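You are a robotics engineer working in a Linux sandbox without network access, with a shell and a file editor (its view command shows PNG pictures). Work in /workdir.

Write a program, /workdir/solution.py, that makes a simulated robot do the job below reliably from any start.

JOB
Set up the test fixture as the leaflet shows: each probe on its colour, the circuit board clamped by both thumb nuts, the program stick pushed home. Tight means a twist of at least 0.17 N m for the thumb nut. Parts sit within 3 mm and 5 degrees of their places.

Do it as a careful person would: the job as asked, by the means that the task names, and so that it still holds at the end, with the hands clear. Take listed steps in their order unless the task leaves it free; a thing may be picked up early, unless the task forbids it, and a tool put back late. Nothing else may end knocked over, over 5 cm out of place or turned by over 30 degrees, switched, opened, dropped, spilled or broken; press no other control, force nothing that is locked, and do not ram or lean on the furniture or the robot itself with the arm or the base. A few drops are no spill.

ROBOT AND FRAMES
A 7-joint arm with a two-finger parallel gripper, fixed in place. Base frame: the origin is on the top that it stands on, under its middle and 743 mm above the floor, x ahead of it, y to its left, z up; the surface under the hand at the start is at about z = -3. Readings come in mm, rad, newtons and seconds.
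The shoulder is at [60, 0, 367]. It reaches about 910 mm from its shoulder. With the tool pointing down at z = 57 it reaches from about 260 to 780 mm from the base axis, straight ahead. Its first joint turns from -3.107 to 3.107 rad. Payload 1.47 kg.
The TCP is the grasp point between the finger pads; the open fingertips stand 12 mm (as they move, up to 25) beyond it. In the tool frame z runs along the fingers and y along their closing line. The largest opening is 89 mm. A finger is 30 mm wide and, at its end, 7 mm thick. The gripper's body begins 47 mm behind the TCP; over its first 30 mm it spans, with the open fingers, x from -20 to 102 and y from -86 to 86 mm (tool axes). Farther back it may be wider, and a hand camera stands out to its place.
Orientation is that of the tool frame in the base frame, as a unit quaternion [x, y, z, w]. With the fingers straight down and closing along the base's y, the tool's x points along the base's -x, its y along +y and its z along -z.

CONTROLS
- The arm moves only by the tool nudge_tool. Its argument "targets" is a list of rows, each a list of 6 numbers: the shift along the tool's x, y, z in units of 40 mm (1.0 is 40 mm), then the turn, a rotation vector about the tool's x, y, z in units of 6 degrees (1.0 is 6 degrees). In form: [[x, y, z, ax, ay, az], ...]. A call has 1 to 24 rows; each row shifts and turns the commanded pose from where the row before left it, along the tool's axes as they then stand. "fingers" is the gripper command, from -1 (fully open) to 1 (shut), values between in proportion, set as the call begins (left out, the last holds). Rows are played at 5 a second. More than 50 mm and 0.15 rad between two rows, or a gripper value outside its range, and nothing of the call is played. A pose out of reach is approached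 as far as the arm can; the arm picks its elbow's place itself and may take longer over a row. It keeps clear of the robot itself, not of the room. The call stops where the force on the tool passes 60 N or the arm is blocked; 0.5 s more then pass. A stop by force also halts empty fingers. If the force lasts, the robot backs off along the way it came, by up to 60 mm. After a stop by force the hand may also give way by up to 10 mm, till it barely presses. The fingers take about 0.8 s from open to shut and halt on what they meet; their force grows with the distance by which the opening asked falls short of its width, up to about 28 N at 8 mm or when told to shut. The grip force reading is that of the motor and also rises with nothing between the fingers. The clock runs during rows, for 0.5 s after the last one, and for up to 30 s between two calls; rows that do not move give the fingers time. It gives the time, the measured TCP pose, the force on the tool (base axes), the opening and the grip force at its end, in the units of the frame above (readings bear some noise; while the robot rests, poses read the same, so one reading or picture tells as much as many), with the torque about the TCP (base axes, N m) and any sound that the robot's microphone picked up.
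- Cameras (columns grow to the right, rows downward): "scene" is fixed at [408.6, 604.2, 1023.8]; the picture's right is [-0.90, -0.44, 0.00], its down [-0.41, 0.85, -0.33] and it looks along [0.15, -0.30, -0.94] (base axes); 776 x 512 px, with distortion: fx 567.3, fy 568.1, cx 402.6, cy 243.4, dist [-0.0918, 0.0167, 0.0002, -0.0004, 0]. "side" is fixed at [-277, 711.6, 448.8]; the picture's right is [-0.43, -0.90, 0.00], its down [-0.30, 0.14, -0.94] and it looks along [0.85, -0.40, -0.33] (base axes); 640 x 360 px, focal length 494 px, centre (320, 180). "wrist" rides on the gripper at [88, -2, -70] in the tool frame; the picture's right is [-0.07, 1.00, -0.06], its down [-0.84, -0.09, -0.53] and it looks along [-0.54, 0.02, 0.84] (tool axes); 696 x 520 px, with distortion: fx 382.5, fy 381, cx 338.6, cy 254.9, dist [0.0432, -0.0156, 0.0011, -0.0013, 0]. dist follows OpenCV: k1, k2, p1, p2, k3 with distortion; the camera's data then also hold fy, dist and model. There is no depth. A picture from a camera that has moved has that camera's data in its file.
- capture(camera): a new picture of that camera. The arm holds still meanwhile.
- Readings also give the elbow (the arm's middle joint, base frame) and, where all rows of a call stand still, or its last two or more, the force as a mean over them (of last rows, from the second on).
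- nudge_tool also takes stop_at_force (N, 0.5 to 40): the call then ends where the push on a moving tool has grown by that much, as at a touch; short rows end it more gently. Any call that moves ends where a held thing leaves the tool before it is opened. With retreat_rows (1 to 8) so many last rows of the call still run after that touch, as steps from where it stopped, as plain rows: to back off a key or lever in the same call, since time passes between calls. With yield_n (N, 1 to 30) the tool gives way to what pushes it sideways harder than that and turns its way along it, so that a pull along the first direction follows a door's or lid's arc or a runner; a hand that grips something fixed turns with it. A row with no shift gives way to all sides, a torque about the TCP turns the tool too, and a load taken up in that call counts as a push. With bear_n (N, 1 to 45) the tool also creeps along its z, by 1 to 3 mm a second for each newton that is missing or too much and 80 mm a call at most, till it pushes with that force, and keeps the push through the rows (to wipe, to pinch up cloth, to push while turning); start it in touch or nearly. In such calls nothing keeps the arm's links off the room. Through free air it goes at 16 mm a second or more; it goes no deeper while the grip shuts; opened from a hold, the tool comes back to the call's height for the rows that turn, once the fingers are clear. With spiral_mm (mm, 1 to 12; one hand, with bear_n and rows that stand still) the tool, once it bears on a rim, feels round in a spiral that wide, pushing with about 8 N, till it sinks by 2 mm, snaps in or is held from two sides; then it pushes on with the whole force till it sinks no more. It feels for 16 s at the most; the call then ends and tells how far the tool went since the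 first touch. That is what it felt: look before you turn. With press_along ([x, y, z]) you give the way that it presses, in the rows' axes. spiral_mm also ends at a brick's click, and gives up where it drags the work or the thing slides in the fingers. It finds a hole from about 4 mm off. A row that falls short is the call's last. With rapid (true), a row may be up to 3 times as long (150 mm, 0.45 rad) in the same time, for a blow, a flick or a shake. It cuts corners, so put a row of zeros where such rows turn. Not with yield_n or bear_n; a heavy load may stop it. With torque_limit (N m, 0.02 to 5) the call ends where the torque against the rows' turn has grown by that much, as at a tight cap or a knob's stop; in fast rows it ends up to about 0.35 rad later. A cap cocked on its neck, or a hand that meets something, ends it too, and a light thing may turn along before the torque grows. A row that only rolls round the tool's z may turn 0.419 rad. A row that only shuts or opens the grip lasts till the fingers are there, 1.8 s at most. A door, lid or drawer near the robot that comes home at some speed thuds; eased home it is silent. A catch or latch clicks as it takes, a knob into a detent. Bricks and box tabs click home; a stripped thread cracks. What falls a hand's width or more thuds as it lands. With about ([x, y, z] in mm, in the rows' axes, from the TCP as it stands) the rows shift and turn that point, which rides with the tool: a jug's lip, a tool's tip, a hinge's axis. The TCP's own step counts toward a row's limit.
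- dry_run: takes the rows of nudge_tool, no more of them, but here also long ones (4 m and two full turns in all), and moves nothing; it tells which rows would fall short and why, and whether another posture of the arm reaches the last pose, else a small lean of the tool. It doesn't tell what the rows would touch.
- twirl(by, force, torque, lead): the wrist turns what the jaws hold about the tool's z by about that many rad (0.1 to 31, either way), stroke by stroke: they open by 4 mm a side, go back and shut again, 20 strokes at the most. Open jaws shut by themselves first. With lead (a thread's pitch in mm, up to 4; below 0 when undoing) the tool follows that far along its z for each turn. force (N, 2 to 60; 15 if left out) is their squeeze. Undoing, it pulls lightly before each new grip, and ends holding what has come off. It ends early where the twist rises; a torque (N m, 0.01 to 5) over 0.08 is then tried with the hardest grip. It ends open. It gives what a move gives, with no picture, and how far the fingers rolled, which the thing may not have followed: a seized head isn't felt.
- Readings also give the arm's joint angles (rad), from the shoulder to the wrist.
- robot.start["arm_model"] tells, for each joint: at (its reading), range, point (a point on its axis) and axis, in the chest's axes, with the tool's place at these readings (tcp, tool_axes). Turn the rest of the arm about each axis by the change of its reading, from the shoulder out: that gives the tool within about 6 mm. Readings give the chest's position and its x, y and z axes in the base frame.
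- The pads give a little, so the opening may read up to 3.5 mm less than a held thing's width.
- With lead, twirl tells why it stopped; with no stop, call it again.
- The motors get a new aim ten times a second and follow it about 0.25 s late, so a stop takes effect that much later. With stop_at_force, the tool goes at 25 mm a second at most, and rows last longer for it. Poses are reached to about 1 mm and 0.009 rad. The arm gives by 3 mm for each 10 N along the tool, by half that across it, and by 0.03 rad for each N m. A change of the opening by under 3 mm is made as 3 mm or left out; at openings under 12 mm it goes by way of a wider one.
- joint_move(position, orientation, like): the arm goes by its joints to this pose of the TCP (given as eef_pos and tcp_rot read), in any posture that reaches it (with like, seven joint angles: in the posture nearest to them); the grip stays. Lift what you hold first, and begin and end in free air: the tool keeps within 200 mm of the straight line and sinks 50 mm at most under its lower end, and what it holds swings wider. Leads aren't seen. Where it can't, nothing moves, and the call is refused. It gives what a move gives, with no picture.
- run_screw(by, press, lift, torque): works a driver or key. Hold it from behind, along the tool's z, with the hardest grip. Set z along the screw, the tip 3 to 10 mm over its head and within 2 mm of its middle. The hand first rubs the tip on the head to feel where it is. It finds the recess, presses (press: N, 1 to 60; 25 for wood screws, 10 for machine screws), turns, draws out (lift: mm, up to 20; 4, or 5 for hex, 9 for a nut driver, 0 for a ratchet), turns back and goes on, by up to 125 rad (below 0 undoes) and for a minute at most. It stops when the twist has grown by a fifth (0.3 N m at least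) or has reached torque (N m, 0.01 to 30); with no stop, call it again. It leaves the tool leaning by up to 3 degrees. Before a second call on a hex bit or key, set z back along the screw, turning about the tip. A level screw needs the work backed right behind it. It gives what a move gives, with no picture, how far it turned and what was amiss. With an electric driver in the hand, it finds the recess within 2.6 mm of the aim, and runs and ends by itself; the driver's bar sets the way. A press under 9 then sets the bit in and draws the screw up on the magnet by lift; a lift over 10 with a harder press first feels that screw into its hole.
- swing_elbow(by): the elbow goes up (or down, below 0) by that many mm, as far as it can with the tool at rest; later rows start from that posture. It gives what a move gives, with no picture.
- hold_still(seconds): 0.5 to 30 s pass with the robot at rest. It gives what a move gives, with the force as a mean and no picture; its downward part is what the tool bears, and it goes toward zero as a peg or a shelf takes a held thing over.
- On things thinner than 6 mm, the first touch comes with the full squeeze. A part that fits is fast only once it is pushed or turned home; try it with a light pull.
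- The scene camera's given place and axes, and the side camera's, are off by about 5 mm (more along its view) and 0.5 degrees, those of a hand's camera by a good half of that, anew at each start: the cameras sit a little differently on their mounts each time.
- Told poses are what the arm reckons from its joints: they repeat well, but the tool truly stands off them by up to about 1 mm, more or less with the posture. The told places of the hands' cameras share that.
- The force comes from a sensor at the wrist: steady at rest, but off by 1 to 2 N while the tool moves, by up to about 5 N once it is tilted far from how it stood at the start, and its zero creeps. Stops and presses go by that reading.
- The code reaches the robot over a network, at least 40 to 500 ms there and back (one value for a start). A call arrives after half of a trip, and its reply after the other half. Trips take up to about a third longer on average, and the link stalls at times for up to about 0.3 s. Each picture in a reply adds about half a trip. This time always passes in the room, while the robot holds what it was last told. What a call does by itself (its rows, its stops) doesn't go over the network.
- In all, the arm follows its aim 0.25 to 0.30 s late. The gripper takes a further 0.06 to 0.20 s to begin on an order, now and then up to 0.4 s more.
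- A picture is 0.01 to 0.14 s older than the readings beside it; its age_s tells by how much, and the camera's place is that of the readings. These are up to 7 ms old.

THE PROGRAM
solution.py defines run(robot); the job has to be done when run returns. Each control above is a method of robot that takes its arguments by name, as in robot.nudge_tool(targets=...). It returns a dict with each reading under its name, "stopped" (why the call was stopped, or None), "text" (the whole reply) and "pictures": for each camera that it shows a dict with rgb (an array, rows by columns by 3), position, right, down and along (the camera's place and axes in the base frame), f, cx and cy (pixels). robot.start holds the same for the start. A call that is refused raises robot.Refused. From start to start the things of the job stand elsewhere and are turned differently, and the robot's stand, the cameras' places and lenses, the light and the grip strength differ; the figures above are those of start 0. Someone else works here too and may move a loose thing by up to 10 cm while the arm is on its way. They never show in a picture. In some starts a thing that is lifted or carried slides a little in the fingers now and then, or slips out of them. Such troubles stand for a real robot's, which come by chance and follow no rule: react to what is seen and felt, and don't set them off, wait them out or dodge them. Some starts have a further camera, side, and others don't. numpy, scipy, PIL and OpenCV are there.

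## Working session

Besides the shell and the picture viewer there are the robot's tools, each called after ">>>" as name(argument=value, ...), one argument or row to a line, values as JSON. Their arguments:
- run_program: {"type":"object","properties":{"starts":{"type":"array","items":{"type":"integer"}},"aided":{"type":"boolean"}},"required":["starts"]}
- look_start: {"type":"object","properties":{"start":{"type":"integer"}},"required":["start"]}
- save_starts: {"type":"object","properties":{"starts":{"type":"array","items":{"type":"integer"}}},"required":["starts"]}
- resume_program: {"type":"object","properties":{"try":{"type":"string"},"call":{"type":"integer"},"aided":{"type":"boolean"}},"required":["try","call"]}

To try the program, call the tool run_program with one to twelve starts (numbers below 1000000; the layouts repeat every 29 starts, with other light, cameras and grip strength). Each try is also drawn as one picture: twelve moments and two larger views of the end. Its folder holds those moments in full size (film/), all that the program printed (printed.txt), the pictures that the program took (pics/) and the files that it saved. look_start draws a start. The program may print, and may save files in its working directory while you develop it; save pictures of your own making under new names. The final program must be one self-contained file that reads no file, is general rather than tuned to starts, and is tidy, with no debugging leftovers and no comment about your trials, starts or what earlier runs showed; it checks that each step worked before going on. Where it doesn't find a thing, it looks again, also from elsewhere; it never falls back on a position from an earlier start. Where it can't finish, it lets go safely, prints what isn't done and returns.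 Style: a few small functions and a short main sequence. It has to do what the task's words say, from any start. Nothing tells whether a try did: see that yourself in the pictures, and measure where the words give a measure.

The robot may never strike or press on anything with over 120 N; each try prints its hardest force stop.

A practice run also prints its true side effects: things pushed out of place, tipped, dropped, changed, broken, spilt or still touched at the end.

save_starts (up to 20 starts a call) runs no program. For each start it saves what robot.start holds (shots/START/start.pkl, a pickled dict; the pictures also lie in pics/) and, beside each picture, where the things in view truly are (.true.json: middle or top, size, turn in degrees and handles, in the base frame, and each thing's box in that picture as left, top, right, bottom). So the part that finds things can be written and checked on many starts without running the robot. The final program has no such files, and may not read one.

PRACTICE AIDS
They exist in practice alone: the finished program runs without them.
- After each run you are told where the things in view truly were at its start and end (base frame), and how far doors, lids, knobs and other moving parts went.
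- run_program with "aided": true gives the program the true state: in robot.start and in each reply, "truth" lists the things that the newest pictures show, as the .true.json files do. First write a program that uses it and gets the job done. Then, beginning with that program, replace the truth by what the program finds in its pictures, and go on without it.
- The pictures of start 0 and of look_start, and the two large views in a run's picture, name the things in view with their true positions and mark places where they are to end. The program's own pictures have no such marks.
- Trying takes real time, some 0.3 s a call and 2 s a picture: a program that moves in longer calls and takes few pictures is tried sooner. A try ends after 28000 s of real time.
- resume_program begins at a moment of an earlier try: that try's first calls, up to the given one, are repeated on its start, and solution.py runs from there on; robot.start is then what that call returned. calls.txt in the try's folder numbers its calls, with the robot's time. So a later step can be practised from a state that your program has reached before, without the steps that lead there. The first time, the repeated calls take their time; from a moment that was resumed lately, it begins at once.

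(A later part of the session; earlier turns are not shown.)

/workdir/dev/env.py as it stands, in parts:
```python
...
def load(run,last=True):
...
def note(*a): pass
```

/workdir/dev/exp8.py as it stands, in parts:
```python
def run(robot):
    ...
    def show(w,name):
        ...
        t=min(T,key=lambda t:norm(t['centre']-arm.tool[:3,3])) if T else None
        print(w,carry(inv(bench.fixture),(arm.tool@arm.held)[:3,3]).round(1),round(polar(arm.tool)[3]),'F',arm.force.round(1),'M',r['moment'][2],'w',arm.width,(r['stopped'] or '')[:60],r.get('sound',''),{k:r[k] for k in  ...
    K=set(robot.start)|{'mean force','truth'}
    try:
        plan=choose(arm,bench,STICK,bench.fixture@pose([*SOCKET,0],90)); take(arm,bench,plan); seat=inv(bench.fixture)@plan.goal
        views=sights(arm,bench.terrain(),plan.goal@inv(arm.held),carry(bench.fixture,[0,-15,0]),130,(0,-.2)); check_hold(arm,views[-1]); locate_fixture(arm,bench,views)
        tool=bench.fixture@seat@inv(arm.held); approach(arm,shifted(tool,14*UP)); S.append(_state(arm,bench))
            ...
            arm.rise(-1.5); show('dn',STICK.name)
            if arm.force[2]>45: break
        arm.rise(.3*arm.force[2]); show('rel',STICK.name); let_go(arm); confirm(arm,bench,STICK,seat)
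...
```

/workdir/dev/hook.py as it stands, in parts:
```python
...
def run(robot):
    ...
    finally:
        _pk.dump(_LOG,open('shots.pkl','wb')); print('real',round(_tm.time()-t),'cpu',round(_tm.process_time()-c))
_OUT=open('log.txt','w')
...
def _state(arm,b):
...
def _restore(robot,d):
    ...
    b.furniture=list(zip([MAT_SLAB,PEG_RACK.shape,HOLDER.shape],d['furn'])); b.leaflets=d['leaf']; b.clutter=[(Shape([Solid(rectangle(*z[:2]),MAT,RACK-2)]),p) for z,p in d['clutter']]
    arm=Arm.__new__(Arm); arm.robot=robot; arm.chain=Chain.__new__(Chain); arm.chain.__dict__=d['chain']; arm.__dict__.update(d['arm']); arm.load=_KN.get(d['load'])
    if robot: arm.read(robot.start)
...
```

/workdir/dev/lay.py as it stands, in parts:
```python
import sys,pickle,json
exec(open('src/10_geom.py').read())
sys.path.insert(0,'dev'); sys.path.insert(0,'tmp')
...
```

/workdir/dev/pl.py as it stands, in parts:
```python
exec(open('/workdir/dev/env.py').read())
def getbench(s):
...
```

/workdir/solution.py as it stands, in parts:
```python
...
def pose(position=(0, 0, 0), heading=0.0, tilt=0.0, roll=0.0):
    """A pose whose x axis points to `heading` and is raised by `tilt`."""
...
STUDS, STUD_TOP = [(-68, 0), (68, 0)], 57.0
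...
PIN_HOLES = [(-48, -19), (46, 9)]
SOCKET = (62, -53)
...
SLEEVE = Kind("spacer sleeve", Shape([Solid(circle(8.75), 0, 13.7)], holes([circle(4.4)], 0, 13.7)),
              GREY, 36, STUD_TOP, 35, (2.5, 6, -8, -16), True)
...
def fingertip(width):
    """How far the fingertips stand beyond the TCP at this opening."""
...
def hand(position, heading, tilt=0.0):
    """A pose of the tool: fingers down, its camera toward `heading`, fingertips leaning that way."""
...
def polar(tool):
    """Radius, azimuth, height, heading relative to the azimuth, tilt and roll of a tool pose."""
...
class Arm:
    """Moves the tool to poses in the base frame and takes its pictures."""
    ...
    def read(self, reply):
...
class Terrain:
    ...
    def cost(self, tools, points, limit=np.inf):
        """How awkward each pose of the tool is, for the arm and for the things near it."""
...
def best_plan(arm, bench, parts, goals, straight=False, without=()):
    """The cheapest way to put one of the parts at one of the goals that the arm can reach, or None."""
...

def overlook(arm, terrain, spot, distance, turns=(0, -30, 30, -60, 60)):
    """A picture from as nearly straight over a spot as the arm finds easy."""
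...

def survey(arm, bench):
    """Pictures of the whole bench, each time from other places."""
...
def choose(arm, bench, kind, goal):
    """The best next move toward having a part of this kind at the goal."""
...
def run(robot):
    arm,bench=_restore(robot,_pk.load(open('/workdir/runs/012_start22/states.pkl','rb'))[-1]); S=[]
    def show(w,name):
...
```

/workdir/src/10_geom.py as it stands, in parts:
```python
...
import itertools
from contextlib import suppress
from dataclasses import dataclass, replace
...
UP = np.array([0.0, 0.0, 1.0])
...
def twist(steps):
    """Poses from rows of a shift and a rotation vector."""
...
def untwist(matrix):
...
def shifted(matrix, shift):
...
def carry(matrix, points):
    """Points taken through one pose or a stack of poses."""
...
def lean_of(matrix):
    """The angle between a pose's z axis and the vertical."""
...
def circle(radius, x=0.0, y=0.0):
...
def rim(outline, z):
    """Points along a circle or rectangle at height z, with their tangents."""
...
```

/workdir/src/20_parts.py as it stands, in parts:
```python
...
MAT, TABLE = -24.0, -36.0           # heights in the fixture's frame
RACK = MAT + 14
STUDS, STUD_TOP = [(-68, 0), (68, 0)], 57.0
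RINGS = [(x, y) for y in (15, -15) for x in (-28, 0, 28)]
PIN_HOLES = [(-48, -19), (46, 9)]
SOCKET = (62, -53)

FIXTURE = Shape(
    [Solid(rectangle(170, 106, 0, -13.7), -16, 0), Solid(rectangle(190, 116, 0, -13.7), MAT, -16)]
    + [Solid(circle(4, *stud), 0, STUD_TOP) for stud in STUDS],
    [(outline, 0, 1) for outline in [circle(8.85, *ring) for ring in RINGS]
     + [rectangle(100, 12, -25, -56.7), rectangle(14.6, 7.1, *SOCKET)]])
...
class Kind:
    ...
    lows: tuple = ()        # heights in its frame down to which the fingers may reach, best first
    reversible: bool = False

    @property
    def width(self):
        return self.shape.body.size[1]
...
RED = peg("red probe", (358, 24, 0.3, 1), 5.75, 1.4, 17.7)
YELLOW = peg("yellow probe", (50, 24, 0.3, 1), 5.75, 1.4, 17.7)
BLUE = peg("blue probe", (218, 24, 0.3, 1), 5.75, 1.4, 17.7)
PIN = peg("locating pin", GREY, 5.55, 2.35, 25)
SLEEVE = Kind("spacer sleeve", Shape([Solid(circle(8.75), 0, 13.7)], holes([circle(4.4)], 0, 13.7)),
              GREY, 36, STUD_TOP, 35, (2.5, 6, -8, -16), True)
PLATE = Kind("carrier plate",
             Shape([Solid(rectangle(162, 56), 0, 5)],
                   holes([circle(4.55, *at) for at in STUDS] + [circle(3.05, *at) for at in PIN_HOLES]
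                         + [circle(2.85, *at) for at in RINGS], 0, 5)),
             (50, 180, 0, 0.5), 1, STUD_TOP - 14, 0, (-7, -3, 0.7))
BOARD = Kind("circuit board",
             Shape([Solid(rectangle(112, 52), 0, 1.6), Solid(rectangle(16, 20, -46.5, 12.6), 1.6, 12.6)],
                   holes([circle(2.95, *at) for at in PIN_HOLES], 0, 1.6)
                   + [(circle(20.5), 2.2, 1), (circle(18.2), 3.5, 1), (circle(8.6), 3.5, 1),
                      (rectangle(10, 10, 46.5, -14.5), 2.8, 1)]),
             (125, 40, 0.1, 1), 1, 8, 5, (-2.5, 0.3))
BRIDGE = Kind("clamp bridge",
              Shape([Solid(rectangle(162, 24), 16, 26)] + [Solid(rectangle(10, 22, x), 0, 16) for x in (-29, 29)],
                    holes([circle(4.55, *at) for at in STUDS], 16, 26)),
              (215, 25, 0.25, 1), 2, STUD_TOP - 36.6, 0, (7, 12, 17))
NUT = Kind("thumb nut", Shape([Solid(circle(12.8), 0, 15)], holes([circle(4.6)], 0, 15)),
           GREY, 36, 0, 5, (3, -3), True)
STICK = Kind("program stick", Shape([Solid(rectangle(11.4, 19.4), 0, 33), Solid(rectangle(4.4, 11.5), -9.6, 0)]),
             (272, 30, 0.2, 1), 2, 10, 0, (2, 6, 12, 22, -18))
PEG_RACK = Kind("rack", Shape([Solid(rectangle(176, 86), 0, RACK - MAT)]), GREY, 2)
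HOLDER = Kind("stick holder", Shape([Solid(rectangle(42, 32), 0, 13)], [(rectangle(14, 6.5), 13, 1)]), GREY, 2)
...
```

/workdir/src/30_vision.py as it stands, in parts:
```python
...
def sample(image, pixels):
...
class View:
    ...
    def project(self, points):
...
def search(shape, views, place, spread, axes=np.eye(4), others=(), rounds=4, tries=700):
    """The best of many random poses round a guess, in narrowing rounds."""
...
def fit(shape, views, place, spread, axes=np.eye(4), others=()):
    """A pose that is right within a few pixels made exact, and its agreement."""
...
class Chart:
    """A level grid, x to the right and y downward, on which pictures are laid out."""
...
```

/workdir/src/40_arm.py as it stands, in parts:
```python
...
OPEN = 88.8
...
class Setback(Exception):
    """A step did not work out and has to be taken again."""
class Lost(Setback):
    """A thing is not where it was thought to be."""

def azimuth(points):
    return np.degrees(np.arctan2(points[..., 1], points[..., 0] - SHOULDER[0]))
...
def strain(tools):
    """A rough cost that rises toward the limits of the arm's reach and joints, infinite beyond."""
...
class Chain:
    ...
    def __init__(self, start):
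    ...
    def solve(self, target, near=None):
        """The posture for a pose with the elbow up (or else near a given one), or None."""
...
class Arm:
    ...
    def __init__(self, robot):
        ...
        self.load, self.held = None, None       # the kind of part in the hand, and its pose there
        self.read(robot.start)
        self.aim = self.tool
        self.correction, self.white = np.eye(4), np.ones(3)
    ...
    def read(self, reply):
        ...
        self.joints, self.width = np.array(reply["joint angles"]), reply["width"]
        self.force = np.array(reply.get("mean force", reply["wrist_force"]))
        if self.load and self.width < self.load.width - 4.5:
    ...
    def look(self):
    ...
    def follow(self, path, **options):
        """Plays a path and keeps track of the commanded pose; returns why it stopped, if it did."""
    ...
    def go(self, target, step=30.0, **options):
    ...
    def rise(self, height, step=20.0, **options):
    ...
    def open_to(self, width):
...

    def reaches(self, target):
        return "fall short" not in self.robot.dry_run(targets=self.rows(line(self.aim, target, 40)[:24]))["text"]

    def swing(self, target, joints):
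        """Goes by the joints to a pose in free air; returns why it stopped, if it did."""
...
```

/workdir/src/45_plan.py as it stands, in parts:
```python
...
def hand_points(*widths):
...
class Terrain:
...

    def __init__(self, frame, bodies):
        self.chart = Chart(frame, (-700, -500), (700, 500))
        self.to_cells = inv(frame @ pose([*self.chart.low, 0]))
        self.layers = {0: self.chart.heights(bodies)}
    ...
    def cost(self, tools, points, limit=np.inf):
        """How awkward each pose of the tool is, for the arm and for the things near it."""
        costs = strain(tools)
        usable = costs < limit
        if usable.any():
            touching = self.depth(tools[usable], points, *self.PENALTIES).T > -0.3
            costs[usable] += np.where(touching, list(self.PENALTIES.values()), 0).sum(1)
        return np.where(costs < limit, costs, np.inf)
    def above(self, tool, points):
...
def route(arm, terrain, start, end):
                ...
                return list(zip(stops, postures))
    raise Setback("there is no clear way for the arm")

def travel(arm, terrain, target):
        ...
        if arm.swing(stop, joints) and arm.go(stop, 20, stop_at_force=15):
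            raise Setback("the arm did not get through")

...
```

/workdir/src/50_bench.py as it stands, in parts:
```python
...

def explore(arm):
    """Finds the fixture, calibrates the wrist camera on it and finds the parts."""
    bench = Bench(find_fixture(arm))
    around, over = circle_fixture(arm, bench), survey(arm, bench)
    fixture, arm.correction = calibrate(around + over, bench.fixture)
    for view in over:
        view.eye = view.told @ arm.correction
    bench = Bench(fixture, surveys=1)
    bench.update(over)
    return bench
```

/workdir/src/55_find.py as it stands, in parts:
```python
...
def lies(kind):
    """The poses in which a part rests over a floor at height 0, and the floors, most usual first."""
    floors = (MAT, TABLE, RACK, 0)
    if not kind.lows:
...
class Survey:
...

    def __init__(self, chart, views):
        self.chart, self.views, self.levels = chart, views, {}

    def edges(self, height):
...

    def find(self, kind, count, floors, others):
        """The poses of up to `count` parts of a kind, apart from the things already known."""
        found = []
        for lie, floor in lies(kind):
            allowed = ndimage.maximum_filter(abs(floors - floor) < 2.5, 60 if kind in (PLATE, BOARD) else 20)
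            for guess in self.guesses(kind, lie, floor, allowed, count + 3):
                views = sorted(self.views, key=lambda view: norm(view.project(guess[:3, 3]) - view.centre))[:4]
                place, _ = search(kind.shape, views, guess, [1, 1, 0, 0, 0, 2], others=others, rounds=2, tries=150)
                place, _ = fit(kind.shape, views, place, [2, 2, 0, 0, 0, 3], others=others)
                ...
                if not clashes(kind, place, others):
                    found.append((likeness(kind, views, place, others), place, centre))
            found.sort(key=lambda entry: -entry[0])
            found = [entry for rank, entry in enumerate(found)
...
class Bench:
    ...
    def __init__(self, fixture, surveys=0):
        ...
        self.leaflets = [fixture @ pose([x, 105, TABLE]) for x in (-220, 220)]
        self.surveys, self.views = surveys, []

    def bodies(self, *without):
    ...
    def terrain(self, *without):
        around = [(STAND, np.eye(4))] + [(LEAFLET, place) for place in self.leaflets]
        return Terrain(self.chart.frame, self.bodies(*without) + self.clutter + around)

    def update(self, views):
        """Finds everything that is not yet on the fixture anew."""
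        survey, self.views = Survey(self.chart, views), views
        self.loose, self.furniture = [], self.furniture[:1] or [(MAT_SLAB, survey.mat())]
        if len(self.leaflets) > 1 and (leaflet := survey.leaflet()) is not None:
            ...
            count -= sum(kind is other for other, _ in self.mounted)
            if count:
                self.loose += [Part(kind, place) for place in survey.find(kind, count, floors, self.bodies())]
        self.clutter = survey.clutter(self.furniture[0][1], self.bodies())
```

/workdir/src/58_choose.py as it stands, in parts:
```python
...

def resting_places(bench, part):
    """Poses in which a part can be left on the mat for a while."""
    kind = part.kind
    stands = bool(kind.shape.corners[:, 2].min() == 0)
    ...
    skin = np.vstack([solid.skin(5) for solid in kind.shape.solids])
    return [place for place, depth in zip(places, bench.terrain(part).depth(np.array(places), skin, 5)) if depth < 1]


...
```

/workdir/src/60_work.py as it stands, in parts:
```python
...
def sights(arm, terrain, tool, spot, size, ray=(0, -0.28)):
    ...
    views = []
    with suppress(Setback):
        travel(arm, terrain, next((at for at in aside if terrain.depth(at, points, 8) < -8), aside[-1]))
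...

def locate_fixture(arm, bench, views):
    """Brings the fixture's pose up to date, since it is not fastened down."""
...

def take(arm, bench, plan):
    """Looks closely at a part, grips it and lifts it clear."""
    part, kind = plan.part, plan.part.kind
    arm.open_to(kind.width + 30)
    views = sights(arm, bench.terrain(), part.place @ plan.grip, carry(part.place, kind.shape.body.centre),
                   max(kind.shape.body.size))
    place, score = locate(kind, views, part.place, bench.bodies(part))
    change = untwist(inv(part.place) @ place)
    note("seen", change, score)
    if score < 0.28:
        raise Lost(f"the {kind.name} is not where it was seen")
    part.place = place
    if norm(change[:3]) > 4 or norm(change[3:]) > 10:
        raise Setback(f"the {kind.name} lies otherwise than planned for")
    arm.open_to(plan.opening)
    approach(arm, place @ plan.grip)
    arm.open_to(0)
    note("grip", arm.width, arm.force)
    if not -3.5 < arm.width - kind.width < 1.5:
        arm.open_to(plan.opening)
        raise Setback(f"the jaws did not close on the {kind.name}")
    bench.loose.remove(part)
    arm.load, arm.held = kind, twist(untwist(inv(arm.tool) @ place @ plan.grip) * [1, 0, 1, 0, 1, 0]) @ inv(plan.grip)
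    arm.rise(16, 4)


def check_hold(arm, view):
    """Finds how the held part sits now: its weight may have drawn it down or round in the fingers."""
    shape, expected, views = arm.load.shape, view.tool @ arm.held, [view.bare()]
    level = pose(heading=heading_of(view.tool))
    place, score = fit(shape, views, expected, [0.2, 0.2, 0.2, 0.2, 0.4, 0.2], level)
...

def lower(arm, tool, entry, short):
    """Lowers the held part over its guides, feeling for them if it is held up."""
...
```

>>> resume_program(
  try="012_start22",
  call=640,
  aided=true,
)

```text
start 22: the program ran to its end; ended at 947 s after 52 calls; force stops 0; side effects: none; picture: runs/014_start22/film.png
truly, at the start (base frame, mm): red probe middle [688.0, 324.0, 29.0], turned 163.0 degrees; yellow probe middle [734.0, 325.0, 29.0], turned -74.0 degrees; blue probe middle [782.0, 254.0, 29.0], turned 35.0 degrees; blue probe middle [734.0, 275.0, 29.0], turned -40.0 degrees; red probe middle [642.0, 273.0, 29.0], turned -145.0 degrees; yellow probe middle [642.0, 323.0, 29.0], turned -74.0 degrees; locating pin middle [693.0, 250.0, 31.0], turned 54.0 degrees; locating pin middle [780.0, 325.0, 33.0], turned -172.0 degrees; spacer sleeve middle [434.0, 40.0, 8.0], turned -16.0 degrees; spacer sleeve middle [305.0, 193.0, 19.0], turned 111.0 degrees; carrier plate middle [714.0, 136.0, 26.0], turned -158.0 degrees; circuit board middle [261.0, 114.0, 30.0], turned 168.0 degrees; clamp bridge middle [354.0, 264.0, 25.0], turned -93.0 degrees; thumb nut middle [423.0, 332.0, 19.0], turned 167.0 degrees; thumb nut middle [276.0, 334.0, 19.0], turned 22.0 degrees; program stick middle [241.0, 302.0, 36.0], turned -174.0 degrees
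truly, at the end (base frame, mm): red probe middle [479.0, 163.0, 39.0], turned 160.0 degrees; yellow probe middle [451.0, 162.0, 39.0], turned 138.0 degrees; blue probe middle [507.0, 163.0, 39.0], turned 34.0 degrees; locating pin middle [527.0, 167.0, 43.0], turned 104.0 degrees; locating pin middle [433.0, 138.0, 43.0], turned -31.0 degrees; spacer sleeve middle [519.0, 288.0, 20.0], turned 70.0 degrees; carrier plate middle [479.0, 148.0, 51.0], turned -179.0 degrees; circuit board middle [479.0, 147.0, 61.0], turned -179.0 degrees; clamp bridge middle [479.0, 148.0, 69.0], turned -179.0 degrees; thumb nut middle [423.0, 332.0, 19.0], turned 167.0 degrees; thumb nut middle [277.0, 334.0, 19.0], turned 22.0 degrees; program stick middle [416.0, 200.0, 48.0], turned -179.0 degrees; fixture base middle [479.0, 161.0, 53.0], turned -179.0 degrees; test fixture pallet middle [478.0, 211.0, 13.0], turned -179.0 degrees; test fixture leaflet middle [417.0, -108.0, 132.0], turned -175.0 degrees
 10.9] 62 F [-0.3  0.  -0.6] M -0.01 w 20.0   {"joints allow a turn about the tool's z of": [4.887, -2.793]}
dn [ 62.  -53.    9.6] 62 F [-0.5 -0.3 -0.9] M 0.0 w 20.0   {"joints allow a turn about the tool's z of": [4.887, -2.793]}
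dn [ 61.9 -52.6   8.9] 62 F [ 0.  -1.1  0.1] M 0.0 w 20.0   {"joints allow a turn about the tool's z of": [4.887, -2.793]}
dn [ 62.  -52.5   7.5] 62 F [-0.5 -0.9  1.1] M 0.0 w 20.0   {"joints allow a turn about the tool's z of": [4.887, -2.793]}
dn [ 61.9 -52.5   6.3] 62 F [-1.  -0.9  2.5] M 0.0 w 20.0   {"joints allow a turn about the tool's z of": [4.887, -2.793]}
dn [ 61.8 -52.5   5.5] 62 F [-1.2 -1.   3.2] M 0.0 w 20.0   {"joints allow a turn about the tool's z of": [4.887, -2.793]}
dn [ 61.7 -52.5   4.7] 62 F [-1.9 -2.7  5.4] M 0.0 w 20.0   {"joints allow a turn about the tool's z of": [4.887, -2.793]}
dn [ 61.6 -52.8   2.2] 62 F [-1.4 -1.9  4.4] M 0.0 w 20.0   {"joints allow a turn about the tool's z of": [4.887, -2.793]}
dn [ 61.7 -52.4   0.9] 62 F [-1.3 -2.9  4.4] M -0.01 w 20.0   {"joints allow a turn about the tool's z of": [4.887, -2.793], 'heard': 'snap'}
dn [ 61.8 -52.6   0.2] 62 F [-2.3 -2.1  6.4] M -0.01 w 20.0   {"joints allow a turn about the tool's z of": [4.887, -2.793]}
dn [ 61.8 -52.5   0.2] 62 F [-3.6 -4.4 10.5] M 0.0 w 20.0   {"joints allow a turn about the tool's z of": [4.887, -2.793]}
dn [ 61.7 -52.5   0.2] 62 F [-2.5 -2.3 12.3] M -0.03 w 20.0   {"joints allow a turn about the tool's z of": [4.887, -2.793]}
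dn [ 61.7 -52.5   0.2] 62 F [-5.8 -4.3 18.1] M 0.03 w 20.0   {"joints allow a turn about the tool's z of": [4.887, -2.793]}
dn [ 61.7 -52.6   0.2] 62 F [-5.5 -4.  19.7] M -0.02 w 20.0   {"joints allow a turn about the tool's z of": [4.887, -2.793]}
dn [ 61.6 -52.6   0.2] 62 F [-7.7 -5.4 24.5] M 0.0 w 20.0   {"joints allow a turn about the tool's z of": [4.887, -2.793]}
dn [ 61.6 -52.7   0.1] 62 F [-8.6 -5.9 27.2] M -0.03 w 20.0   {"joints allow a turn about the tool's z of": [4.887, -2.793]}
dn [ 61.4 -53.   -1.2] 62 F [-9.  -5.9 28.7] M 0.01 w 20.0   {"joints allow a turn about the tool's z of": [5.061, -2.793]}
dn [ 61.4 -53.   -1.2] 62 F [-10.7  -7.1  32.9] M -0.01 w 20.0   {"joints allow a turn about the tool's z of": [5.061, -2.793]}
dn [ 61.4 -53.   -1.3] 62 F [-11.7  -7.7  35.4] M 0.01 w 20.0   {"joints allow a turn about the tool's z of": [5.061, -2.793]}
rel [ 61.4 -53.   -1.2] 62 F [-2.3 -2.6  9.4] M 0.0 w 20.0   {"joints allow a turn about the tool's z of": [4.887, -2.793]}
real 139 cpu 1
```

```bash
cd /workdir && cat runs/014_start22/log.txt; python - <<'E'
s=open('dev/exp8.py').read()
s=s.replace("seat=inv(bench.fixture)@plan.goal\n","seat=inv(bench.fixture)@plan.goal@pose(heading=180)\n").replace("{k:r[k] for k in r if k not in K}","r.get('heard','')").replace("if arm.force[2]>45","if arm.force[2]>45 or 'heard' in arm.reply")
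open('dev/exp8.py','w').write(s)
E
cat src/[1-6]*.py dev/exp8.py dev/hook.py > solution.py; python -m py_compile solution.py
```

```text
 | seen (-0.3 0.9 -1.9 0 0 -0.3) 0.63 | grip 20.00 (-0.2 -0.5 -0.4) | hold (-0.4 0 -0.2) (0 0.3 0) 0.49 (-0.1 0 -0.9) (0.1 -1.8 0.1) 0.54 | fixture (-0.1 0.2 -0.3 0) 0.57 | confirm (0 -0.3 0.1 0 0 0) 0.62
```

>>> resume_program(
  try="012_start22",
  call=640,
  aided=true,
)

```text
start 22: the program ran to its end; ended at 946 s after 41 calls; force stops 0; side effects: none; picture: runs/015_start22/film.png
truly, at the start (base frame, mm): red probe middle [688.0, 324.0, 29.0], turned 163.0 degrees; yellow probe middle [734.0, 325.0, 29.0], turned -74.0 degrees; blue probe middle [782.0, 254.0, 29.0], turned 35.0 degrees; blue probe middle [734.0, 275.0, 29.0], turned -40.0 degrees; red probe middle [642.0, 273.0, 29.0], turned -145.0 degrees; yellow probe middle [642.0, 323.0, 29.0], turned -74.0 degrees; locating pin middle [693.0, 250.0, 31.0], turned 54.0 degrees; locating pin middle [780.0, 325.0, 33.0], turned -172.0 degrees; spacer sleeve middle [434.0, 40.0, 8.0], turned -16.0 degrees; spacer sleeve middle [305.0, 193.0, 19.0], turned 111.0 degrees; carrier plate middle [714.0, 136.0, 26.0], turned -158.0 degrees; circuit board middle [261.0, 114.0, 30.0], turned 168.0 degrees; clamp bridge middle [354.0, 264.0, 25.0], turned -93.0 degrees; thumb nut middle [423.0, 332.0, 19.0], turned 167.0 degrees; thumb nut middle [276.0, 334.0, 19.0], turned 22.0 degrees; program stick middle [241.0, 302.0, 36.0], turned -174.0 degrees
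truly, at the end (base frame, mm): locating pin middle [526.0, 167.0, 43.0], turned 104.0 degrees; locating pin middle [433.0, 138.0, 43.0], turned -31.0 degrees; spacer sleeve middle [519.0, 288.0, 20.0], turned 70.0 degrees; carrier plate middle [479.0, 148.0, 51.0], turned -179.0 degrees; circuit board middle [479.0, 147.0, 61.0], turned -179.0 degrees; clamp bridge middle [479.0, 148.0, 69.0], turned -179.0 degrees; thumb nut middle [423.0, 332.0, 19.0], turned 167.0 degrees; thumb nut middle [276.0, 334.0, 19.0], turned 22.0 degrees; program stick middle [416.0, 200.0, 50.0], turned 1.0 degrees; fixture base middle [478.0, 161.0, 53.0], turned -179.0 degrees; test fixture pallet middle [477.0, 210.0, 13.0], turned -179.0 degrees; test fixture leaflet middle [417.0, -108.0, 132.0], turned -175.0 degrees
dn [ 62.1 -53.2  12.1] -118 F [ 0.2 -0.2 -0.7] M -0.01 w 20.0   
dn [ 61.8 -53.3  11.1] -118 F [ 0.   0.  -0.5] M -0.01 w 20.0   
dn [ 61.9 -53.6  10.1] -118 F [-0.4 -0.6 -0.6] M -0.01 w 20.0   
dn [ 61.5 -53.    8.5] -118 F [-0.4  0.8  0.6] M -0.01 w 20.0   
dn [ 61.9 -53.2   7.3] -118 F [0.5 1.  2. ] M 0.0 w 20.0   
dn [ 61.8 -53.1   6.4] -118 F [-0.3  0.3  2.9] M 0.0 w 20.0   
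dn [ 61.8 -53.1   5. ] -118 F [-0.8  0.3  5.4] M -0.01 w 20.0   
dn [ 61.7 -53.1   3.2] -118 F [-0.2  0.4  3.9] M 0.0 w 20.0   
dn [ 61.7 -53.3   1.9] -118 F [-0.4  0.4  3.9] M 0.0 w 20.0   snap
rel [ 61.7 -53.3   1.9] -118 F [0.6 0.5 0.6] M 0.0 w 20.0   
real 110 cpu 1
```

```bash
cd /workdir && python - <<'E'
def sub(p,*pairs):
    s=open(p).read()
    for a,b in zip(pairs[::2],pairs[1::2]):
        assert a in s,(p,a)
        s=s.replace(a,b)
    open(p,'w').write(s)
open('dev/sub.py','w').write('''def sub(p,*pairs):
    s=open(p).read()
    for a,b in zip(pairs[::2],pairs[1::2]):
        assert a in s,(p,a)
        s=s.replace(a,b)
    open(p,'w').write(s)
def cut(p,a,b,new):
    s=open(p).read(); i=s.index(a); j=s.index(b,i) if b else len(s)
    open(p,'w').write(s[:i]+new+s[j:])
''')
exec(open('dev/sub.py').read())
sub('src/20_parts.py','''SOCKET = (62, -53)
''','''SOCKET = (62, -53)
RACK_HOLES = [(x, y) for y in (25, -25) for x in (-69, -23, 23, 69)]
THREAD_START, NUT_SEAT, PITCH = 54.0, 46.6, 1.25
NUT_TORQUE = 0.26                   # N m, with a margin over the 0.17 that is asked for
''','''    reversible: bool = False
''','''    reversible: bool = False
    push: float = 10        # newtons with which it may be pushed in while held
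''','GREY, 36, 0, 5, (3, -3), True)','GREY, 36, STUD_TOP - THREAD_START, 0, (3, -3), True)',
'(2, 6, 12, 22, -18))','(2, 6, 12, 22, -18), push=28)')
sub('src/40_arm.py','''def azimuth(''','''class Blocked(Setback):
    """The arm cannot get to a pose."""


def azimuth(''',
'''        self.read(robot.start)
''','''        self.zero = np.zeros(3)
        self.read(robot.start)
''',
'''reply["wrist_force"]))''','''reply["wrist_force"])) - self.zero''',
'''    @property
    def camera(''','''    def tare(self):
        self.zero, self.force = self.zero + self.force, np.zeros(3)

    @property
    def height(self):
        return self.tool[2, 3]

    @property
    def camera(''')
cut('src/40_arm.py','    def reaches(','    def swing(','''    def press(self, floor, limit):
        """Pushes down in steps, giving way sideways, to a height or else to a force; True at the height."""
        for _ in range(40):
            if self.height < floor + 0.5 or self.force[2] > limit:
                break
            self.go(shifted(self.aim, [*(0.1 * self.force[:2]), -1.4 - limit / 40]))
        return self.height < floor + 0.5

    def relax(self):
        """Gives way until next to no force is left."""
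        for _ in range(8):
            if norm(self.force) > 3:
                self.go(shifted(self.aim, self.force * [0.1, 0.1, 0.3]))
        self.aim = self.tool

    def feel_round(self):
        """Feels in a small spiral for the hole under the held part."""
        self.follow([self.aim] * 4, bear_n=8, spiral_mm=2.5, press_along=(-self.aim[2, :3]).tolist())
        self.relax()

    def twirl(self, angle):
        """Screws on the nut between the jaws by up to `angle` rad; returns how far, and whether it is tight."""
        stopped = self.read(self.robot.twirl(by=min(angle, 31), lead=PITCH, torque=NUT_TORQUE, force=18)) or ""
        self.aim = self.tool
        note("twirl", self.reply["fingers rolled"], stopped[:40])
        if "nothing" in stopped:
            raise Lost("the thumb nut is not on its stud")
        return self.reply["fingers rolled"], "rose to the torque" in stopped

''')
sub('src/45_plan.py','raise Setback("there is no clear','raise Blocked("there is no clear','raise Setback("the arm did not get','raise Blocked("the arm did not get',
'''    def __init__(self, frame, bodies):
        self.chart = Chart(frame, (-700, -500), (700, 500))
''','''    def __init__(self, frame, bodies, shunned):
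        self.chart, self.shunned = Chart(frame, (-700, -500), (700, 500)), shunned
''','''        costs = strain(tools)
''','''        costs = strain(tools)
        for tool in self.shunned:
            apart = tools - tool
            costs += 5 * (norm(apart[:, :3, 3], axis=1) < 15) * (norm(apart[:, :3, :3], axis=(1, 2)) < 0.6)
''')
sub('src/50_bench.py','suppress(Setback)','suppress(Blocked)','''    for view in over:
        view.eye''','''    for view in around + over:
        view.eye''','''    bench.update(over)
    return bench
''','''    bench.update(over)
    return bench, [ring_colour(around, fixture, ring) for ring in RINGS]
''','''def explore(arm):
    """Finds the fixture, calibrates the wrist camera on it and finds the parts."""
''','''def ring_colour(views, fixture, ring):
    """The kind of probe whose colour a ring on the fixture has."""
    points = carry(fixture, rim(circle(6.8, *ring), 0)[0])
    shown = np.vstack([sample(view.smooth, view.project(points))[sample(view.open_area, view.project(points)) > 0]
                       for view in views])
    return max((RED, YELLOW, BLUE), key=lambda kind: tinted(shown[None], kind.colour).sum())


def explore(arm):
    """Finds the fixture, calibrates the wrist camera on it, finds the parts and reads the rings' colours."""
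''')
sub('src/55_find.py','floors = (MAT, TABLE, RACK, 0)','floors = (MAT, TABLE, RACK, 0) + (20, NUT_SEAT) * (kind in (BOARD, BRIDGE, NUT, STICK))',
'''    def __init__(self, chart, views):
        self.chart, self.views, self.levels = chart, views, {}
''','''    def __init__(self, chart, views, doubts):
        self.chart, self.views, self.doubts, self.levels = chart, views, doubts, {}
''','''                    found.append((likeness(kind, views, place, others), place, centre))
''','''                    doubt = sum(other is kind and norm(at - centre) < 8 for other, at in self.doubts)
                    found.append((likeness(kind, views, place, others) * 0.75 ** doubt, place, centre))
''','''        self.surveys, self.views = surveys, []
''','''        self.surveys = surveys
        self.doubts, self.shunned = [], []      # where parts were sought in vain, and tool poses that failed
''','+ self.clutter + around)','+ self.clutter + around, self.shunned)',
'''        survey, self.views = Survey(self.chart, views), views
''','''        survey = Survey(self.chart, views, self.doubts)
''','''    def update(self, views):''','''    def track(self, views, shift=1.5):
        """Brings the fixture's pose up to date, since it is not fastened down."""
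        others = [(kind.shape, self.fixture @ seat) for kind, seat in self.mounted]
        place, _ = search(FIXTURE, views, self.fixture, [shift, shift, 0.3, 0, 0, shift / 2], others=others, rounds=5)
        place, score = fit(FIXTURE, views, place, [2, 2, 0.5, 0, 0, 1], others=others)
        note("fixture", untwist(inv(self.fixture) @ place)[[0, 1, 2, 5]], score)
        if score < 0.3:
            raise Lost("the fixture is not where it was")
        self.fixture = place

    def update(self, views):''')
sub('src/58_choose.py','''def resting_places(bench, part):
    """Poses in which a part can be left on the mat for a while."""
''','''def free_slots(bench, kind):
    """The poses of a part in the holder, or in each free hole of the rack, if it belongs there."""
    slots = {HOLDER.shape: [pose(13 * UP, 90)] * (kind is STICK),
             PEG_RACK.shape: [pose([*hole, RACK - MAT]) for hole in RACK_HOLES if kind in PEGS]}
    places = [place @ slot for shape, place in bench.furniture for slot in slots.get(shape, [])]
    return [place for place in places if all(norm((place - part.place)[:3, 3]) > 18 for part in bench.loose)]


def resting_places(bench, part):
    """Poses in which a part can be left for a while."""
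''','''    return [place for place, depth in zip(places, bench.terrain(part).depth(np.array(places), skin, 5)) if depth < 1]
''','''    depths = bench.terrain(part).depth(np.array(places), skin, 5)
    return [place for place, depth in zip(places, depths) if depth < 1] + free_slots(bench, kind)[:3]


def parking(arm, bench):
    """The best place at which to leave the held part, as it sits in the fingers."""
    kind = arm.load
    places = [place @ kind.turns for place in resting_places(bench, Part(kind, pose(tilt=90)))]
    tools = np.reshape(places, (-1, 4, 4)) @ inv(arm.held)
    tools = tools[workable(tools)]
    if len(tools):
        costs = placings(replace(kind, drop=12), tools, bench.terrain())[0]
        for index in costs.argsort()[:30]:
            if np.isfinite(costs[index]) and arm.chain.solve(tools[index]) is not None:
                return tools[index] @ arm.held
    raise Blocked(f"there is no room to put the {kind.name} down")
''')
sub('src/20_parts.py','SLEEVE = Kind','PEGS = (RED, YELLOW, BLUE, PIN)\nSLEEVE = Kind')
sub('src/60_work.py','suppress(Setback)','suppress(Blocked)')
cut('src/60_work.py','def locate_fixture','def check_hold','''def take(arm, bench, plan):
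    """Looks closely at a part, grips it and lifts it clear."""
    part, kind = plan.part, plan.part.kind
    centre = carry(part.place, kind.shape.body.centre)
    arm.open_to(kind.width + 30)
    views = sights(arm, bench.terrain(), part.place @ plan.grip, centre, max(kind.shape.body.size))
    place, score = locate(kind, views, part.place, bench.bodies(part))
    change = untwist(inv(part.place) @ place)
    note("seen", change, score)
    if score < 0.28:
        bench.doubts.append((kind, centre))
        raise Lost(f"the {kind.name} is not where it was seen")
    part.place = place
    if norm(change[:3]) > 4 or norm(change[3:]) > 12:
        raise Setback(f"the {kind.name} lies otherwise than planned for")
    bench.shunned.append(place @ plan.grip)
    arm.open_to(plan.opening)
    approach(arm, place @ plan.grip)
    arm.open_to(0)
    note("grip", arm.width, arm.force)
    held = twist(untwist(inv(arm.tool) @ place @ plan.grip) * [1, 0, 1, 0, 1, 0]) @ inv(plan.grip)
    if not -3.5 < arm.width - kind.width < 2 or arm.rise(16, 4, stop_at_force=20):
        arm.open_to(plan.opening)
        raise Setback(f"the {kind.name} did not come up with the jaws")
    bench.shunned.pop()
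    bench.loose.remove(part)
    arm.load, arm.held = kind, held


''')
cut('src/60_work.py','def lower',None,'''def lower(arm, tool, short=0.0):
    """Lowers the held part over its guides, to `short` over a pose, feeling for them if it is held up."""
    kind, floor = arm.load, tool[2, 3] + short
    approach(arm, shifted(tool, (max(kind.entry, short) + 2) * UP))
    arm.tare()
    for _ in range(4):
        free = arm.press(max(arm.height - 7, floor), kind.push)
        note("press", (arm.tool - tool)[:3, 3], arm.force)
        if free and arm.height > floor + 0.5:
            arm.rise(floor - arm.height - 1.5 * (not short), 1.8, stop_at_force=8)
            note("down", (arm.tool - tool)[:3, 3], arm.force)
        arm.relax()
        if arm.height < floor + (7.5 if kind is STICK else 1.8):
            return
        if not free:
            arm.feel_round()
            note("spiral", (arm.tool - tool)[:3, 3])
    if arm.height > floor + min(kind.entry / 2, 6):
        raise Setback(f"the {kind.name} did not go in")


def let_go(arm):
    kind, arm.load = arm.load, None
    arm.open_to(kind.width + GAPS[-1][0])


def put_aside(arm, bench, goal):
    """Sets the held part down on the mat or in a slot."""
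    kind = arm.load
    travel(arm, bench.terrain(), goal @ inv(arm.held))
    check_hold(arm, arm.look())
    tool = goal @ inv(arm.held)
    if kind in PEGS + (STICK,) and lean_of(goal) < 10:
        lower(arm, tool)
    else:
        arm.go(shifted(tool, -1.5 * UP), 1.5, stop_at_force=4)
    let_go(arm)
    bench.loose.append(Part(kind, goal))


def bring(arm, bench, goal):
    """Carries the held part over its place on the fixture and lowers it there."""
    kind, seat = arm.load, inv(bench.fixture) @ goal
    tool = goal @ inv(arm.held)
    beside = (0.5 * np.sign(tool[:3, 1] @ bench.fixture[:3, 1]), -0.1) if kind in (PLATE, BOARD, BRIDGE) else (0, -0.2)
    views = sights(arm, bench.terrain(), tool, carry(bench.fixture, [0, -15, 0]), 130, beside)
    check_hold(arm, views[-1])
    bench.track(views)
    tool = bench.fixture @ seat @ inv(arm.held)
    (cost,), (short,) = placings(kind, tool[None], bench.terrain())
    note("place", cost, short)
    if np.isinf(cost):
        raise Setback(f"the {kind.name} has shifted too far in the fingers")
    lower(arm, tool, short)


def inspect(arm, bench, kind, seat):
    """Draws the hand back and sees how far a part sits off a seat, as a shift and a turn."""
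    part = Part(kind, bench.fixture @ seat)
    bench.loose.append(part)
    terrain, tool = bench.terrain(), arm.tool
    arm.go(terrain.above(arm.aim, hand_points(round(arm.width), 50, OPEN)), 6)
    arm.open_to(OPEN)
    views = sights(arm, terrain, tool, part.place[:3, 3], max(kind.shape.body.size))
    part.place, score = locate(kind, views, part.place, bench.bodies(part))
    error = untwist(inv(bench.fixture @ seat) @ part.place)
    if norm(error[:2]) > 1.5:
        bench.track(views)
        error = untwist(inv(bench.fixture @ seat) @ part.place)
    note("inspect", error, score)
    if score < 0.25:
        raise Lost(f"the {kind.name} is not in its place")
    if norm(error[:2]) > 2.5 or norm(error[3:]) > (12 if kind in PEGS + (STICK, NUT) else 5):
        raise Setback(f"the {kind.name} sits askew")
    return part, error[2]


def accept(bench, part, seat, gap):
    """Counts a part as mounted if it is down on its seat."""
    if abs(gap) > 2.2:
        raise Setback(f"the {part.kind.name} is not down on its seat")
    bench.loose.remove(part)
    bench.mounted.append((part.kind, seat))


''')
open('src/65_steps.py','w').write('''# ---------------------------------------------------------------- the steps

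def fit_plain(arm, bench, goal, seat):
    kind = arm.load
    bring(arm, bench, goal)
    let_go(arm)
    part, gap = inspect(arm, bench, kind, seat)
    accept(bench, part, seat, gap)
''')
E
```

```text
(no output)
```

```bash
cd /workdir && python - <<'E'
exec(open('dev/sub.py').read())
cut('src/60_work.py','def inspect',None,'''def draw_back(arm, terrain):
    """Raises the empty hand into free air and opens it."""
    arm.go(terrain.above(arm.aim, hand_points(round(arm.width), 50, OPEN)), 6)
    arm.open_to(OPEN)


def inspect(arm, bench, part):
    """Draws the hand back from a part on the fixture and sees where the part now is."""
    terrain, tool, expected = bench.terrain(), arm.tool, part.place
    draw_back(arm, terrain)
    views = sights(arm, terrain, tool, expected[:3, 3], max(part.kind.shape.body.size))
    part.place, score = locate(part.kind, views, expected, bench.bodies(part))
    note("inspect", untwist(inv(expected) @ part.place), score)
    if score < 0.25:
        raise Lost(f"the {part.kind.name} is not in its place")
    if norm((part.place - expected)[:2, 3]) > 1:
        bench.track(views)


''')
sub('src/55_find.py','''    def find(self, kind, count, floors, others):
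        """The poses of up to `count` parts of a kind, apart from the things already known."""
        found = []
''','''    def nearest(self, place):
        return sorted(self.views, key=lambda view: norm(view.project(place[:3, 3]) - view.centre))[:4]

    def find(self, kind, count, floors, others, hints=()):
        """The poses of up to `count` parts of a kind, apart from the things already known."""
        found = [(score, place, carry(place, kind.shape.body.centre)) for place in hints
                 if (score := likeness(kind, self.nearest(place), place, others)) > 0.33]
''','''                views = sorted(self.views, key=lambda view: norm(view.project(guess[:3, 3]) - view.centre))[:4]
''','''                views = self.nearest(guess)
''','''    def update(self, views):
        """Finds everything that is not yet on the fixture anew."""
''','''    def update(self, views, step=None):
        """Finds everything that is not yet mounted anew, also on the guides of the step in hand."""
''','''            if count:
                self.loose += [Part(kind, place) for place in survey.find(kind, count, floors, self.bodies())]
''','''            hints = [shifted(self.fixture @ step.seat, gap * UP) for gap in np.arange(0, max(kind.entry, 10))
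                     if step and step.kind is kind]
            if count:
                self.loose += [Part(kind, place) for place in survey.find(kind, count, floors, self.bodies(), hints)]
''','''KIT = {''','''Step = namedtuple("Step", "kind seat")      # the seat is a pose in the fixture's frame
KIT = {''')
sub('src/10_geom.py','from contextlib','from collections import namedtuple\nfrom contextlib')
open('src/65_steps.py','w').write('''# ---------------------------------------------------------------- nuts and stick

def start_thread(arm, bench, stud):
    """Sets the held nut on a stud, gives it its first turn and pulls lightly; returns its height."""
    tool = bench.fixture @ pose([*stud, THREAD_START]) @ pose() 
''')
open('src/65_steps.py','w').write('''# ---------------------------------------------------------------- nuts and stick

def start_thread(arm, bench, goal):
    """Sets the held nut on its stud, gives it a first turn and pulls lightly; returns its pose."""
    turn, lift = 150, THREAD_START - NUT_SEAT
    wound = pose(heading=(turn / 2 - polar(goal @ inv(arm.held))[3]) * np.sign(goal[2, 2]))
    start = inv(bench.fixture) @ shifted(goal, lift * UP) @ wound
    bring(arm, bench, bench.fixture @ start)
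    arm.press(arm.height - 4, 5)
    arm.go(arm.aim @ pose(heading=turn))
    arm.relax()
    height = arm.height
    arm.rise(3.5, 1)
    note("pull", arm.height - height, arm.force)
    if arm.force[2] > -2.5:
        raise Setback("the thumb nut has not caught its thread")
    arm.relax()
    return shifted(bench.fixture @ start, -PITCH * turn / 360 * UP)


def turn_nut(arm, bench, seat, gap, angle):
    """Turns the nut that stands `gap` over its seat by up to `angle` rad; returns as Arm.twirl does."""
    spot = (bench.fixture @ seat)[:3, 3] + (gap + NUT.lows[0] + fingertip(NUT.width)) * UP
    tool = hand(spot, azimuth(spot))
    arm.open_to(NUT.width + 16)
    travel(arm, bench.terrain(), shifted(tool, 25 * UP))
    approach(arm, tool)
    outcome = arm.twirl(angle)
    arm.rise(25, 8)
    travel(arm, bench.terrain(), shifted(tool, 25 * UP))
    return outcome


def run_down(arm, bench, seat, gap):
    """Screws a nut down to the bridge but no further, since one nut alone would tip it."""
    for _ in range(6):
        if gap > 0.35:
            rolled, _ = turn_nut(arm, bench, seat, gap, (gap - 0.2) / PITCH * 2 * np.pi)
            gap -= PITCH * rolled / (2 * np.pi)


def tighten(arm, bench, _):
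    """Tightens the nuts in turn, until each has been found tight after the other was."""
    firm = 0
    for stud in STUDS[::-1] * 5:
        _, tight = turn_nut(arm, bench, pose([*stud, NUT_SEAT]), 0, 6)
        firm = firm + 1 if tight else 0
        if firm == 4:
            return True
    return False


def push_home(arm, bench, seat):
    """Presses on the stick's end with the shut fingertips."""
    spot = (bench.fixture @ seat)[:3, 3] + (STICK.shape.body.high + fingertip(0)) * UP
    terrain = bench.terrain()
    tools = np.array([hand(spot + 13 * UP, heading) for heading in range(0, 360, 15)])
    tool = tools[terrain.cost(tools, hand_points(0)).argmin()]
    draw_back(arm, terrain)
    arm.open_to(0)
    travel(arm, terrain, tool)
    approach(arm, tool)
    arm.tare()
    arm.press(spot[2] - 4, 45)
    note("home", arm.tool[:3, 3] - spot, arm.force)
    arm.relax()


# ---------------------------------------------------------------- the steps

def fetch(arm, bench, step):
    """Moves a part to the step's seat, or first moves one to where that becomes possible."""
    plan = choose(arm, bench, step.kind, bench.fixture @ step.seat)
    note("==", plan.part.kind.name, plan.cost, plan.final, arm.reply["clock"])
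    take(arm, bench, plan)
    if not plan.final:
        put_aside(arm, bench, plan.goal)
    elif step.kind is NUT:
        bench.loose.append(Part(NUT, start_thread(arm, bench, plan.goal)))
        let_go(arm)
    else:
        bring(arm, bench, plan.goal)
        part = Part(step.kind, arm.tool @ arm.held if step.kind is STICK else bench.fixture @ step.seat)
        bench.loose.append(part)
        let_go(arm)
        inspect(arm, bench, part)


def on_guides(bench, step):
    """The part that is in line with the step's seat and how high it stands over it, or None and infinity."""
    for part in bench.loose:
        for place in inv(bench.fixture @ step.seat) @ part.place @ part.kind.turns if part.kind is step.kind else ():
            error = untwist(place)
            if norm(error[:2]) < 2.5 and norm(error[3:]) < (4 if part.kind in (PLATE, BOARD, BRIDGE) else 12):
                return part, error[2]
    return None, np.inf


def mount(arm, bench, step):
    """Takes a step further, from whatever state it is in; True once its part is seated."""
    part, gap = on_guides(bench, step)
    if part and step.kind in (NUT, STICK):
        if step.kind is NUT:
            run_down(arm, bench, step.seat, gap)
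        else:
            push_home(arm, bench, step.seat)
        part.place = bench.fixture @ step.seat
        inspect(arm, bench, part)
        part, gap = on_guides(bench, step)
    elif gap > 2:
        fetch(arm, bench, step)
    if gap <= 2:
        bench.loose.remove(part)
        bench.mounted.append(step)
    return gap <= 2


def secure_pegs(arm, bench, _):
    """Puts a peg that hangs on the rack's edge into a hole, before it falls; True once there is none."""
    half = PEG_RACK.shape.body.size[:2] / 2
    for rack in [place for shape, place in bench.furniture if shape is PEG_RACK.shape]:
        for part in bench.loose:
            outside = (abs(carry(inv(rack) @ part.place, 3 * UP)[:2]) - half).max()
            if part.kind in PEGS and lean_of(part.place) < 30 and 0 < outside < 5.6:
                slots = sorted(free_slots(bench, part.kind), key=lambda slot: norm((slot - part.place)[:3, 3]))
                if slots and (plan := best_plan(arm, bench, [part], slots[:1])):
                    note("==", "secure", part.kind.name, plan.cost, outside)
                    take(arm, bench, plan)
                    put_aside(arm, bench, plan.goal)
                    return False
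    return True


def free_hand(arm, bench):
    """Puts down what the hand holds: in a clear place if it can, or else gently where it is."""
    with suppress(Setback):
        if arm.load:
            put_aside(arm, bench, parking(arm, bench))
    with suppress(Setback):
        if arm.load:
            arm.rise(-arm.height, 3, stop_at_force=4)
            let_go(arm)
            arm.rise(60, 6)


def persist(arm, bench, attempt, step=None):
    """Repeats an attempt until it is done, freeing the hand and looking anew after setbacks."""
    for _ in range(12):
        try:
            if attempt(arm, bench, step):
                return True
        except Setback as setback:
            print(f"Setback: {setback}")
            note("!!", setback)
            free_hand(arm, bench)
            if isinstance(setback, Lost):
                draw_back(arm, bench.terrain())
                views = survey(arm, bench)
                with suppress(Lost):
                    bench.track(views, 6)
                bench.update(views, step)
    return False


def leaflet_order(ring_kinds):
    """The job as a list of a name, an attempt and its step."""
    steps = [Step(kind, pose([*ring, 0])) for kind in (RED, YELLOW, BLUE)
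             for ring, ring_kind in zip(RINGS, ring_kinds) if ring_kind is kind]
    steps += [Step(PIN, pose([*hole, 0])) for hole in PIN_HOLES] + [Step(SLEEVE, pose([*stud, 0])) for stud in STUDS]
    steps += [Step(PLATE, pose(14 * UP)), Step(BOARD, pose(19 * UP)), Step(BRIDGE, pose(20.6 * UP))]
    steps += [Step(NUT, pose([*stud, NUT_SEAT])) for stud in STUDS]
    return ([(f"fit a {step.kind.name}", mount, step) for step in steps]
            + [("tighten the thumb nuts", tighten, None),
               ("push the program stick home", mount, Step(STICK, pose([*SOCKET, 0], 90)))])


def run(robot):
    arm = Arm(robot)
    try:
        bench, ring_kinds = explore(arm)
    except Setback as setback:
        print(f"Nothing is done: {setback}")
        return
    persist(arm, bench, secure_pegs)
    todo = leaflet_order(ring_kinds)
    while todo and persist(arm, bench, *todo[0][1:]):
        todo.pop(0)
    draw_back(arm, bench.terrain())
    arm.rise(150)
    print("Not done: " + ", ".join(name for name, _, _ in todo) if todo else "The fixture is set up.")


''')
s=open('dev/hook.py').read()
s=s.replace("_pk.dump(_LOG,open('shots.pkl','wb'));","_pk.dump(_LOG,open('shots.pkl','wb')); _pk.dump(_S,open('states.pkl','wb'));")
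s=s.replace("arm.robot=robot; arm.chain","arm.robot=robot; arm.zero=np.zeros(3); arm.chain")
s+='''_S=[]
_persist=persist
def persist(arm,bench,*a):
    _S.append(_state(arm,bench)); return _persist(arm,bench,*a)
'''
open('dev/hook.py','w').write(s)
E
cat > dev/mk.sh <<'E'
cd /workdir; cat src/[1-6]*.py $@ dev/hook.py > solution.py; python -m py_compile solution.py && python dev/names.py
E
cat > dev/names.py <<'E'
import ast,builtins,symtable,sys
src=open('/workdir/solution.py').read(); top=symtable.symtable(src,'s','exec')
defined={s.get_name() for s in top.get_symbols() if s.is_assigned() or s.is_imported() or s.is_namespace()}; used=set()
def walk(t):
    for s in t.get_symbols():
        if s.is_referenced() and (s.is_global() or t is top):
            used.add(s.get_name())
            if s.get_name() not in defined and not hasattr(builtins,s.get_name()): print('undefined',t.get_name(),s.get_name())
    for c in t.get_children(): walk(c)
walk(top); print('unused',sorted(n for n in defined-used if n[0]!='_'))
tree=ast.parse(src); attrs={n.attr for n in ast.walk(tree) if isinstance(n,ast.Attribute) and isinstance(n.ctx,ast.Load)}
print('unused methods',[f.name for c in tree.body if isinstance(c,ast.ClassDef) for f in c.body if isinstance(f,ast.FunctionDef) and f.name[0]!='_' and f.name not in attrs])
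E
sh dev/mk.sh; cat > tmp/t1.py <<'E'
exec(open('dev/env.py').read())
import os; os.chdir('tmp'); exec(open('../dev/hook.py').read()); os.chdir('..')
for r in ('012_start4','012_start22'):
  z=load(r); S=pickle.load(open(z.dir+'/states.pkl','rb')); arm,bench=_restore(None,S[0])
  around=[z[i] for i in range(18) if 'circle' in z.L[i]['tag']]
  print([ring_colour(around,bench.fixture,g).name for g in RINGS])
  def take(a,b,plan): print('take',plan.part.kind.name,plan.cost,carry(inv(b.furniture[1][1]),plan.goal[:3,3])); b.loose.remove(plan.part); a.load=plan.part.kind; a.held=inv(plan.grip)
  def put_aside(a,b,g): print('park',carry(inv(b.fixture),parking(a,b)[:3,3])); b.loose.append(Part(a.load,g))
  while not secure_pegs(arm,bench,None): pass
  T=leaflet_order([RED,YELLOW,BLUE,BLUE,RED,YELLOW]); print(on_guides(bench,T[0][2]))
  t=time.time(); over=[z[i] for i in range(18) if 'overlook' in z.L[i]['tag']]; bench.track(over,6); bench.update(over,T[8][2]); print(len(bench.loose),time.time()-t)
  for k in (PLATE,BOARD,BRIDGE,NUT,STICK):
    st=[x[2] for x in T if x[2] and x[2].kind is k][0]; plan=choose(arm,bench,k,bench.fixture@st.seat); take(arm,bench,plan)
    try: put_aside(arm,bench,plan.part.place)
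    except Setback as e: print(e)
E
python tmp/t1.py
```

```text
unused []
unused methods []
['red probe', 'yellow probe', 'blue probe', 'blue probe', 'red probe', 'yellow probe']
take yellow probe 3.3898424444687443 [-69. -25.  14.]
park [-303.99 -172.48  -10.  ]
take blue probe 1.0622773783539097 [ 69. -25.  14.]
park [-165.99 -172.65  -10.  ]
(None, inf)
16 26.738593101501465
take carrier plate 0.05508528528053404 [234.77 147.81  37.84]
there is no room to put the carrier plate down
take circuit board 2.459105221984124 [234.77 147.81  42.84]
park [ -14.03 -139.96  -23.84]
take clamp bridge 0.20093865899555663 [234.77 147.81  44.44]
park [  54.97 -125.98  -23.84]
take thumb nut 0.9014292136181058 [166.77 147.7   70.44]
park [ 145.96 -154.02  -23.84]
take program stick 10.348628162341662 [296.85  94.9   23.84]
park [ -27.48 -149.52  -18.14]
['red probe', 'yellow probe', 'blue probe', 'blue probe', 'red probe', 'yellow probe']
take blue probe 3.13016100291321 [-69.  25.  14.]
park [-304.09 -122.96  -10.  ]
(None, inf)
16 26.58091163635254
take carrier plate 0.07282263356069542 [235.01 148.06  38.08]
park [  -7.09 -135.95  -24.08]
take circuit board 0.1492374782352516 [235.01 148.06  43.08]
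park [  -7.09 -135.95  -24.08]
take clamp bridge 0.15908525594490464 [235.01 148.06  44.68]
park [  -7.09 -135.95  -24.08]
take thumb nut 0.9061409961413139 [167.01 147.97  70.68]
park [ 181.93 -108.11  -24.08]
take program stick 0.4164592126318509 [297.08  95.14  24.08]
park [ 234.73 -158.23  -11.08]
```

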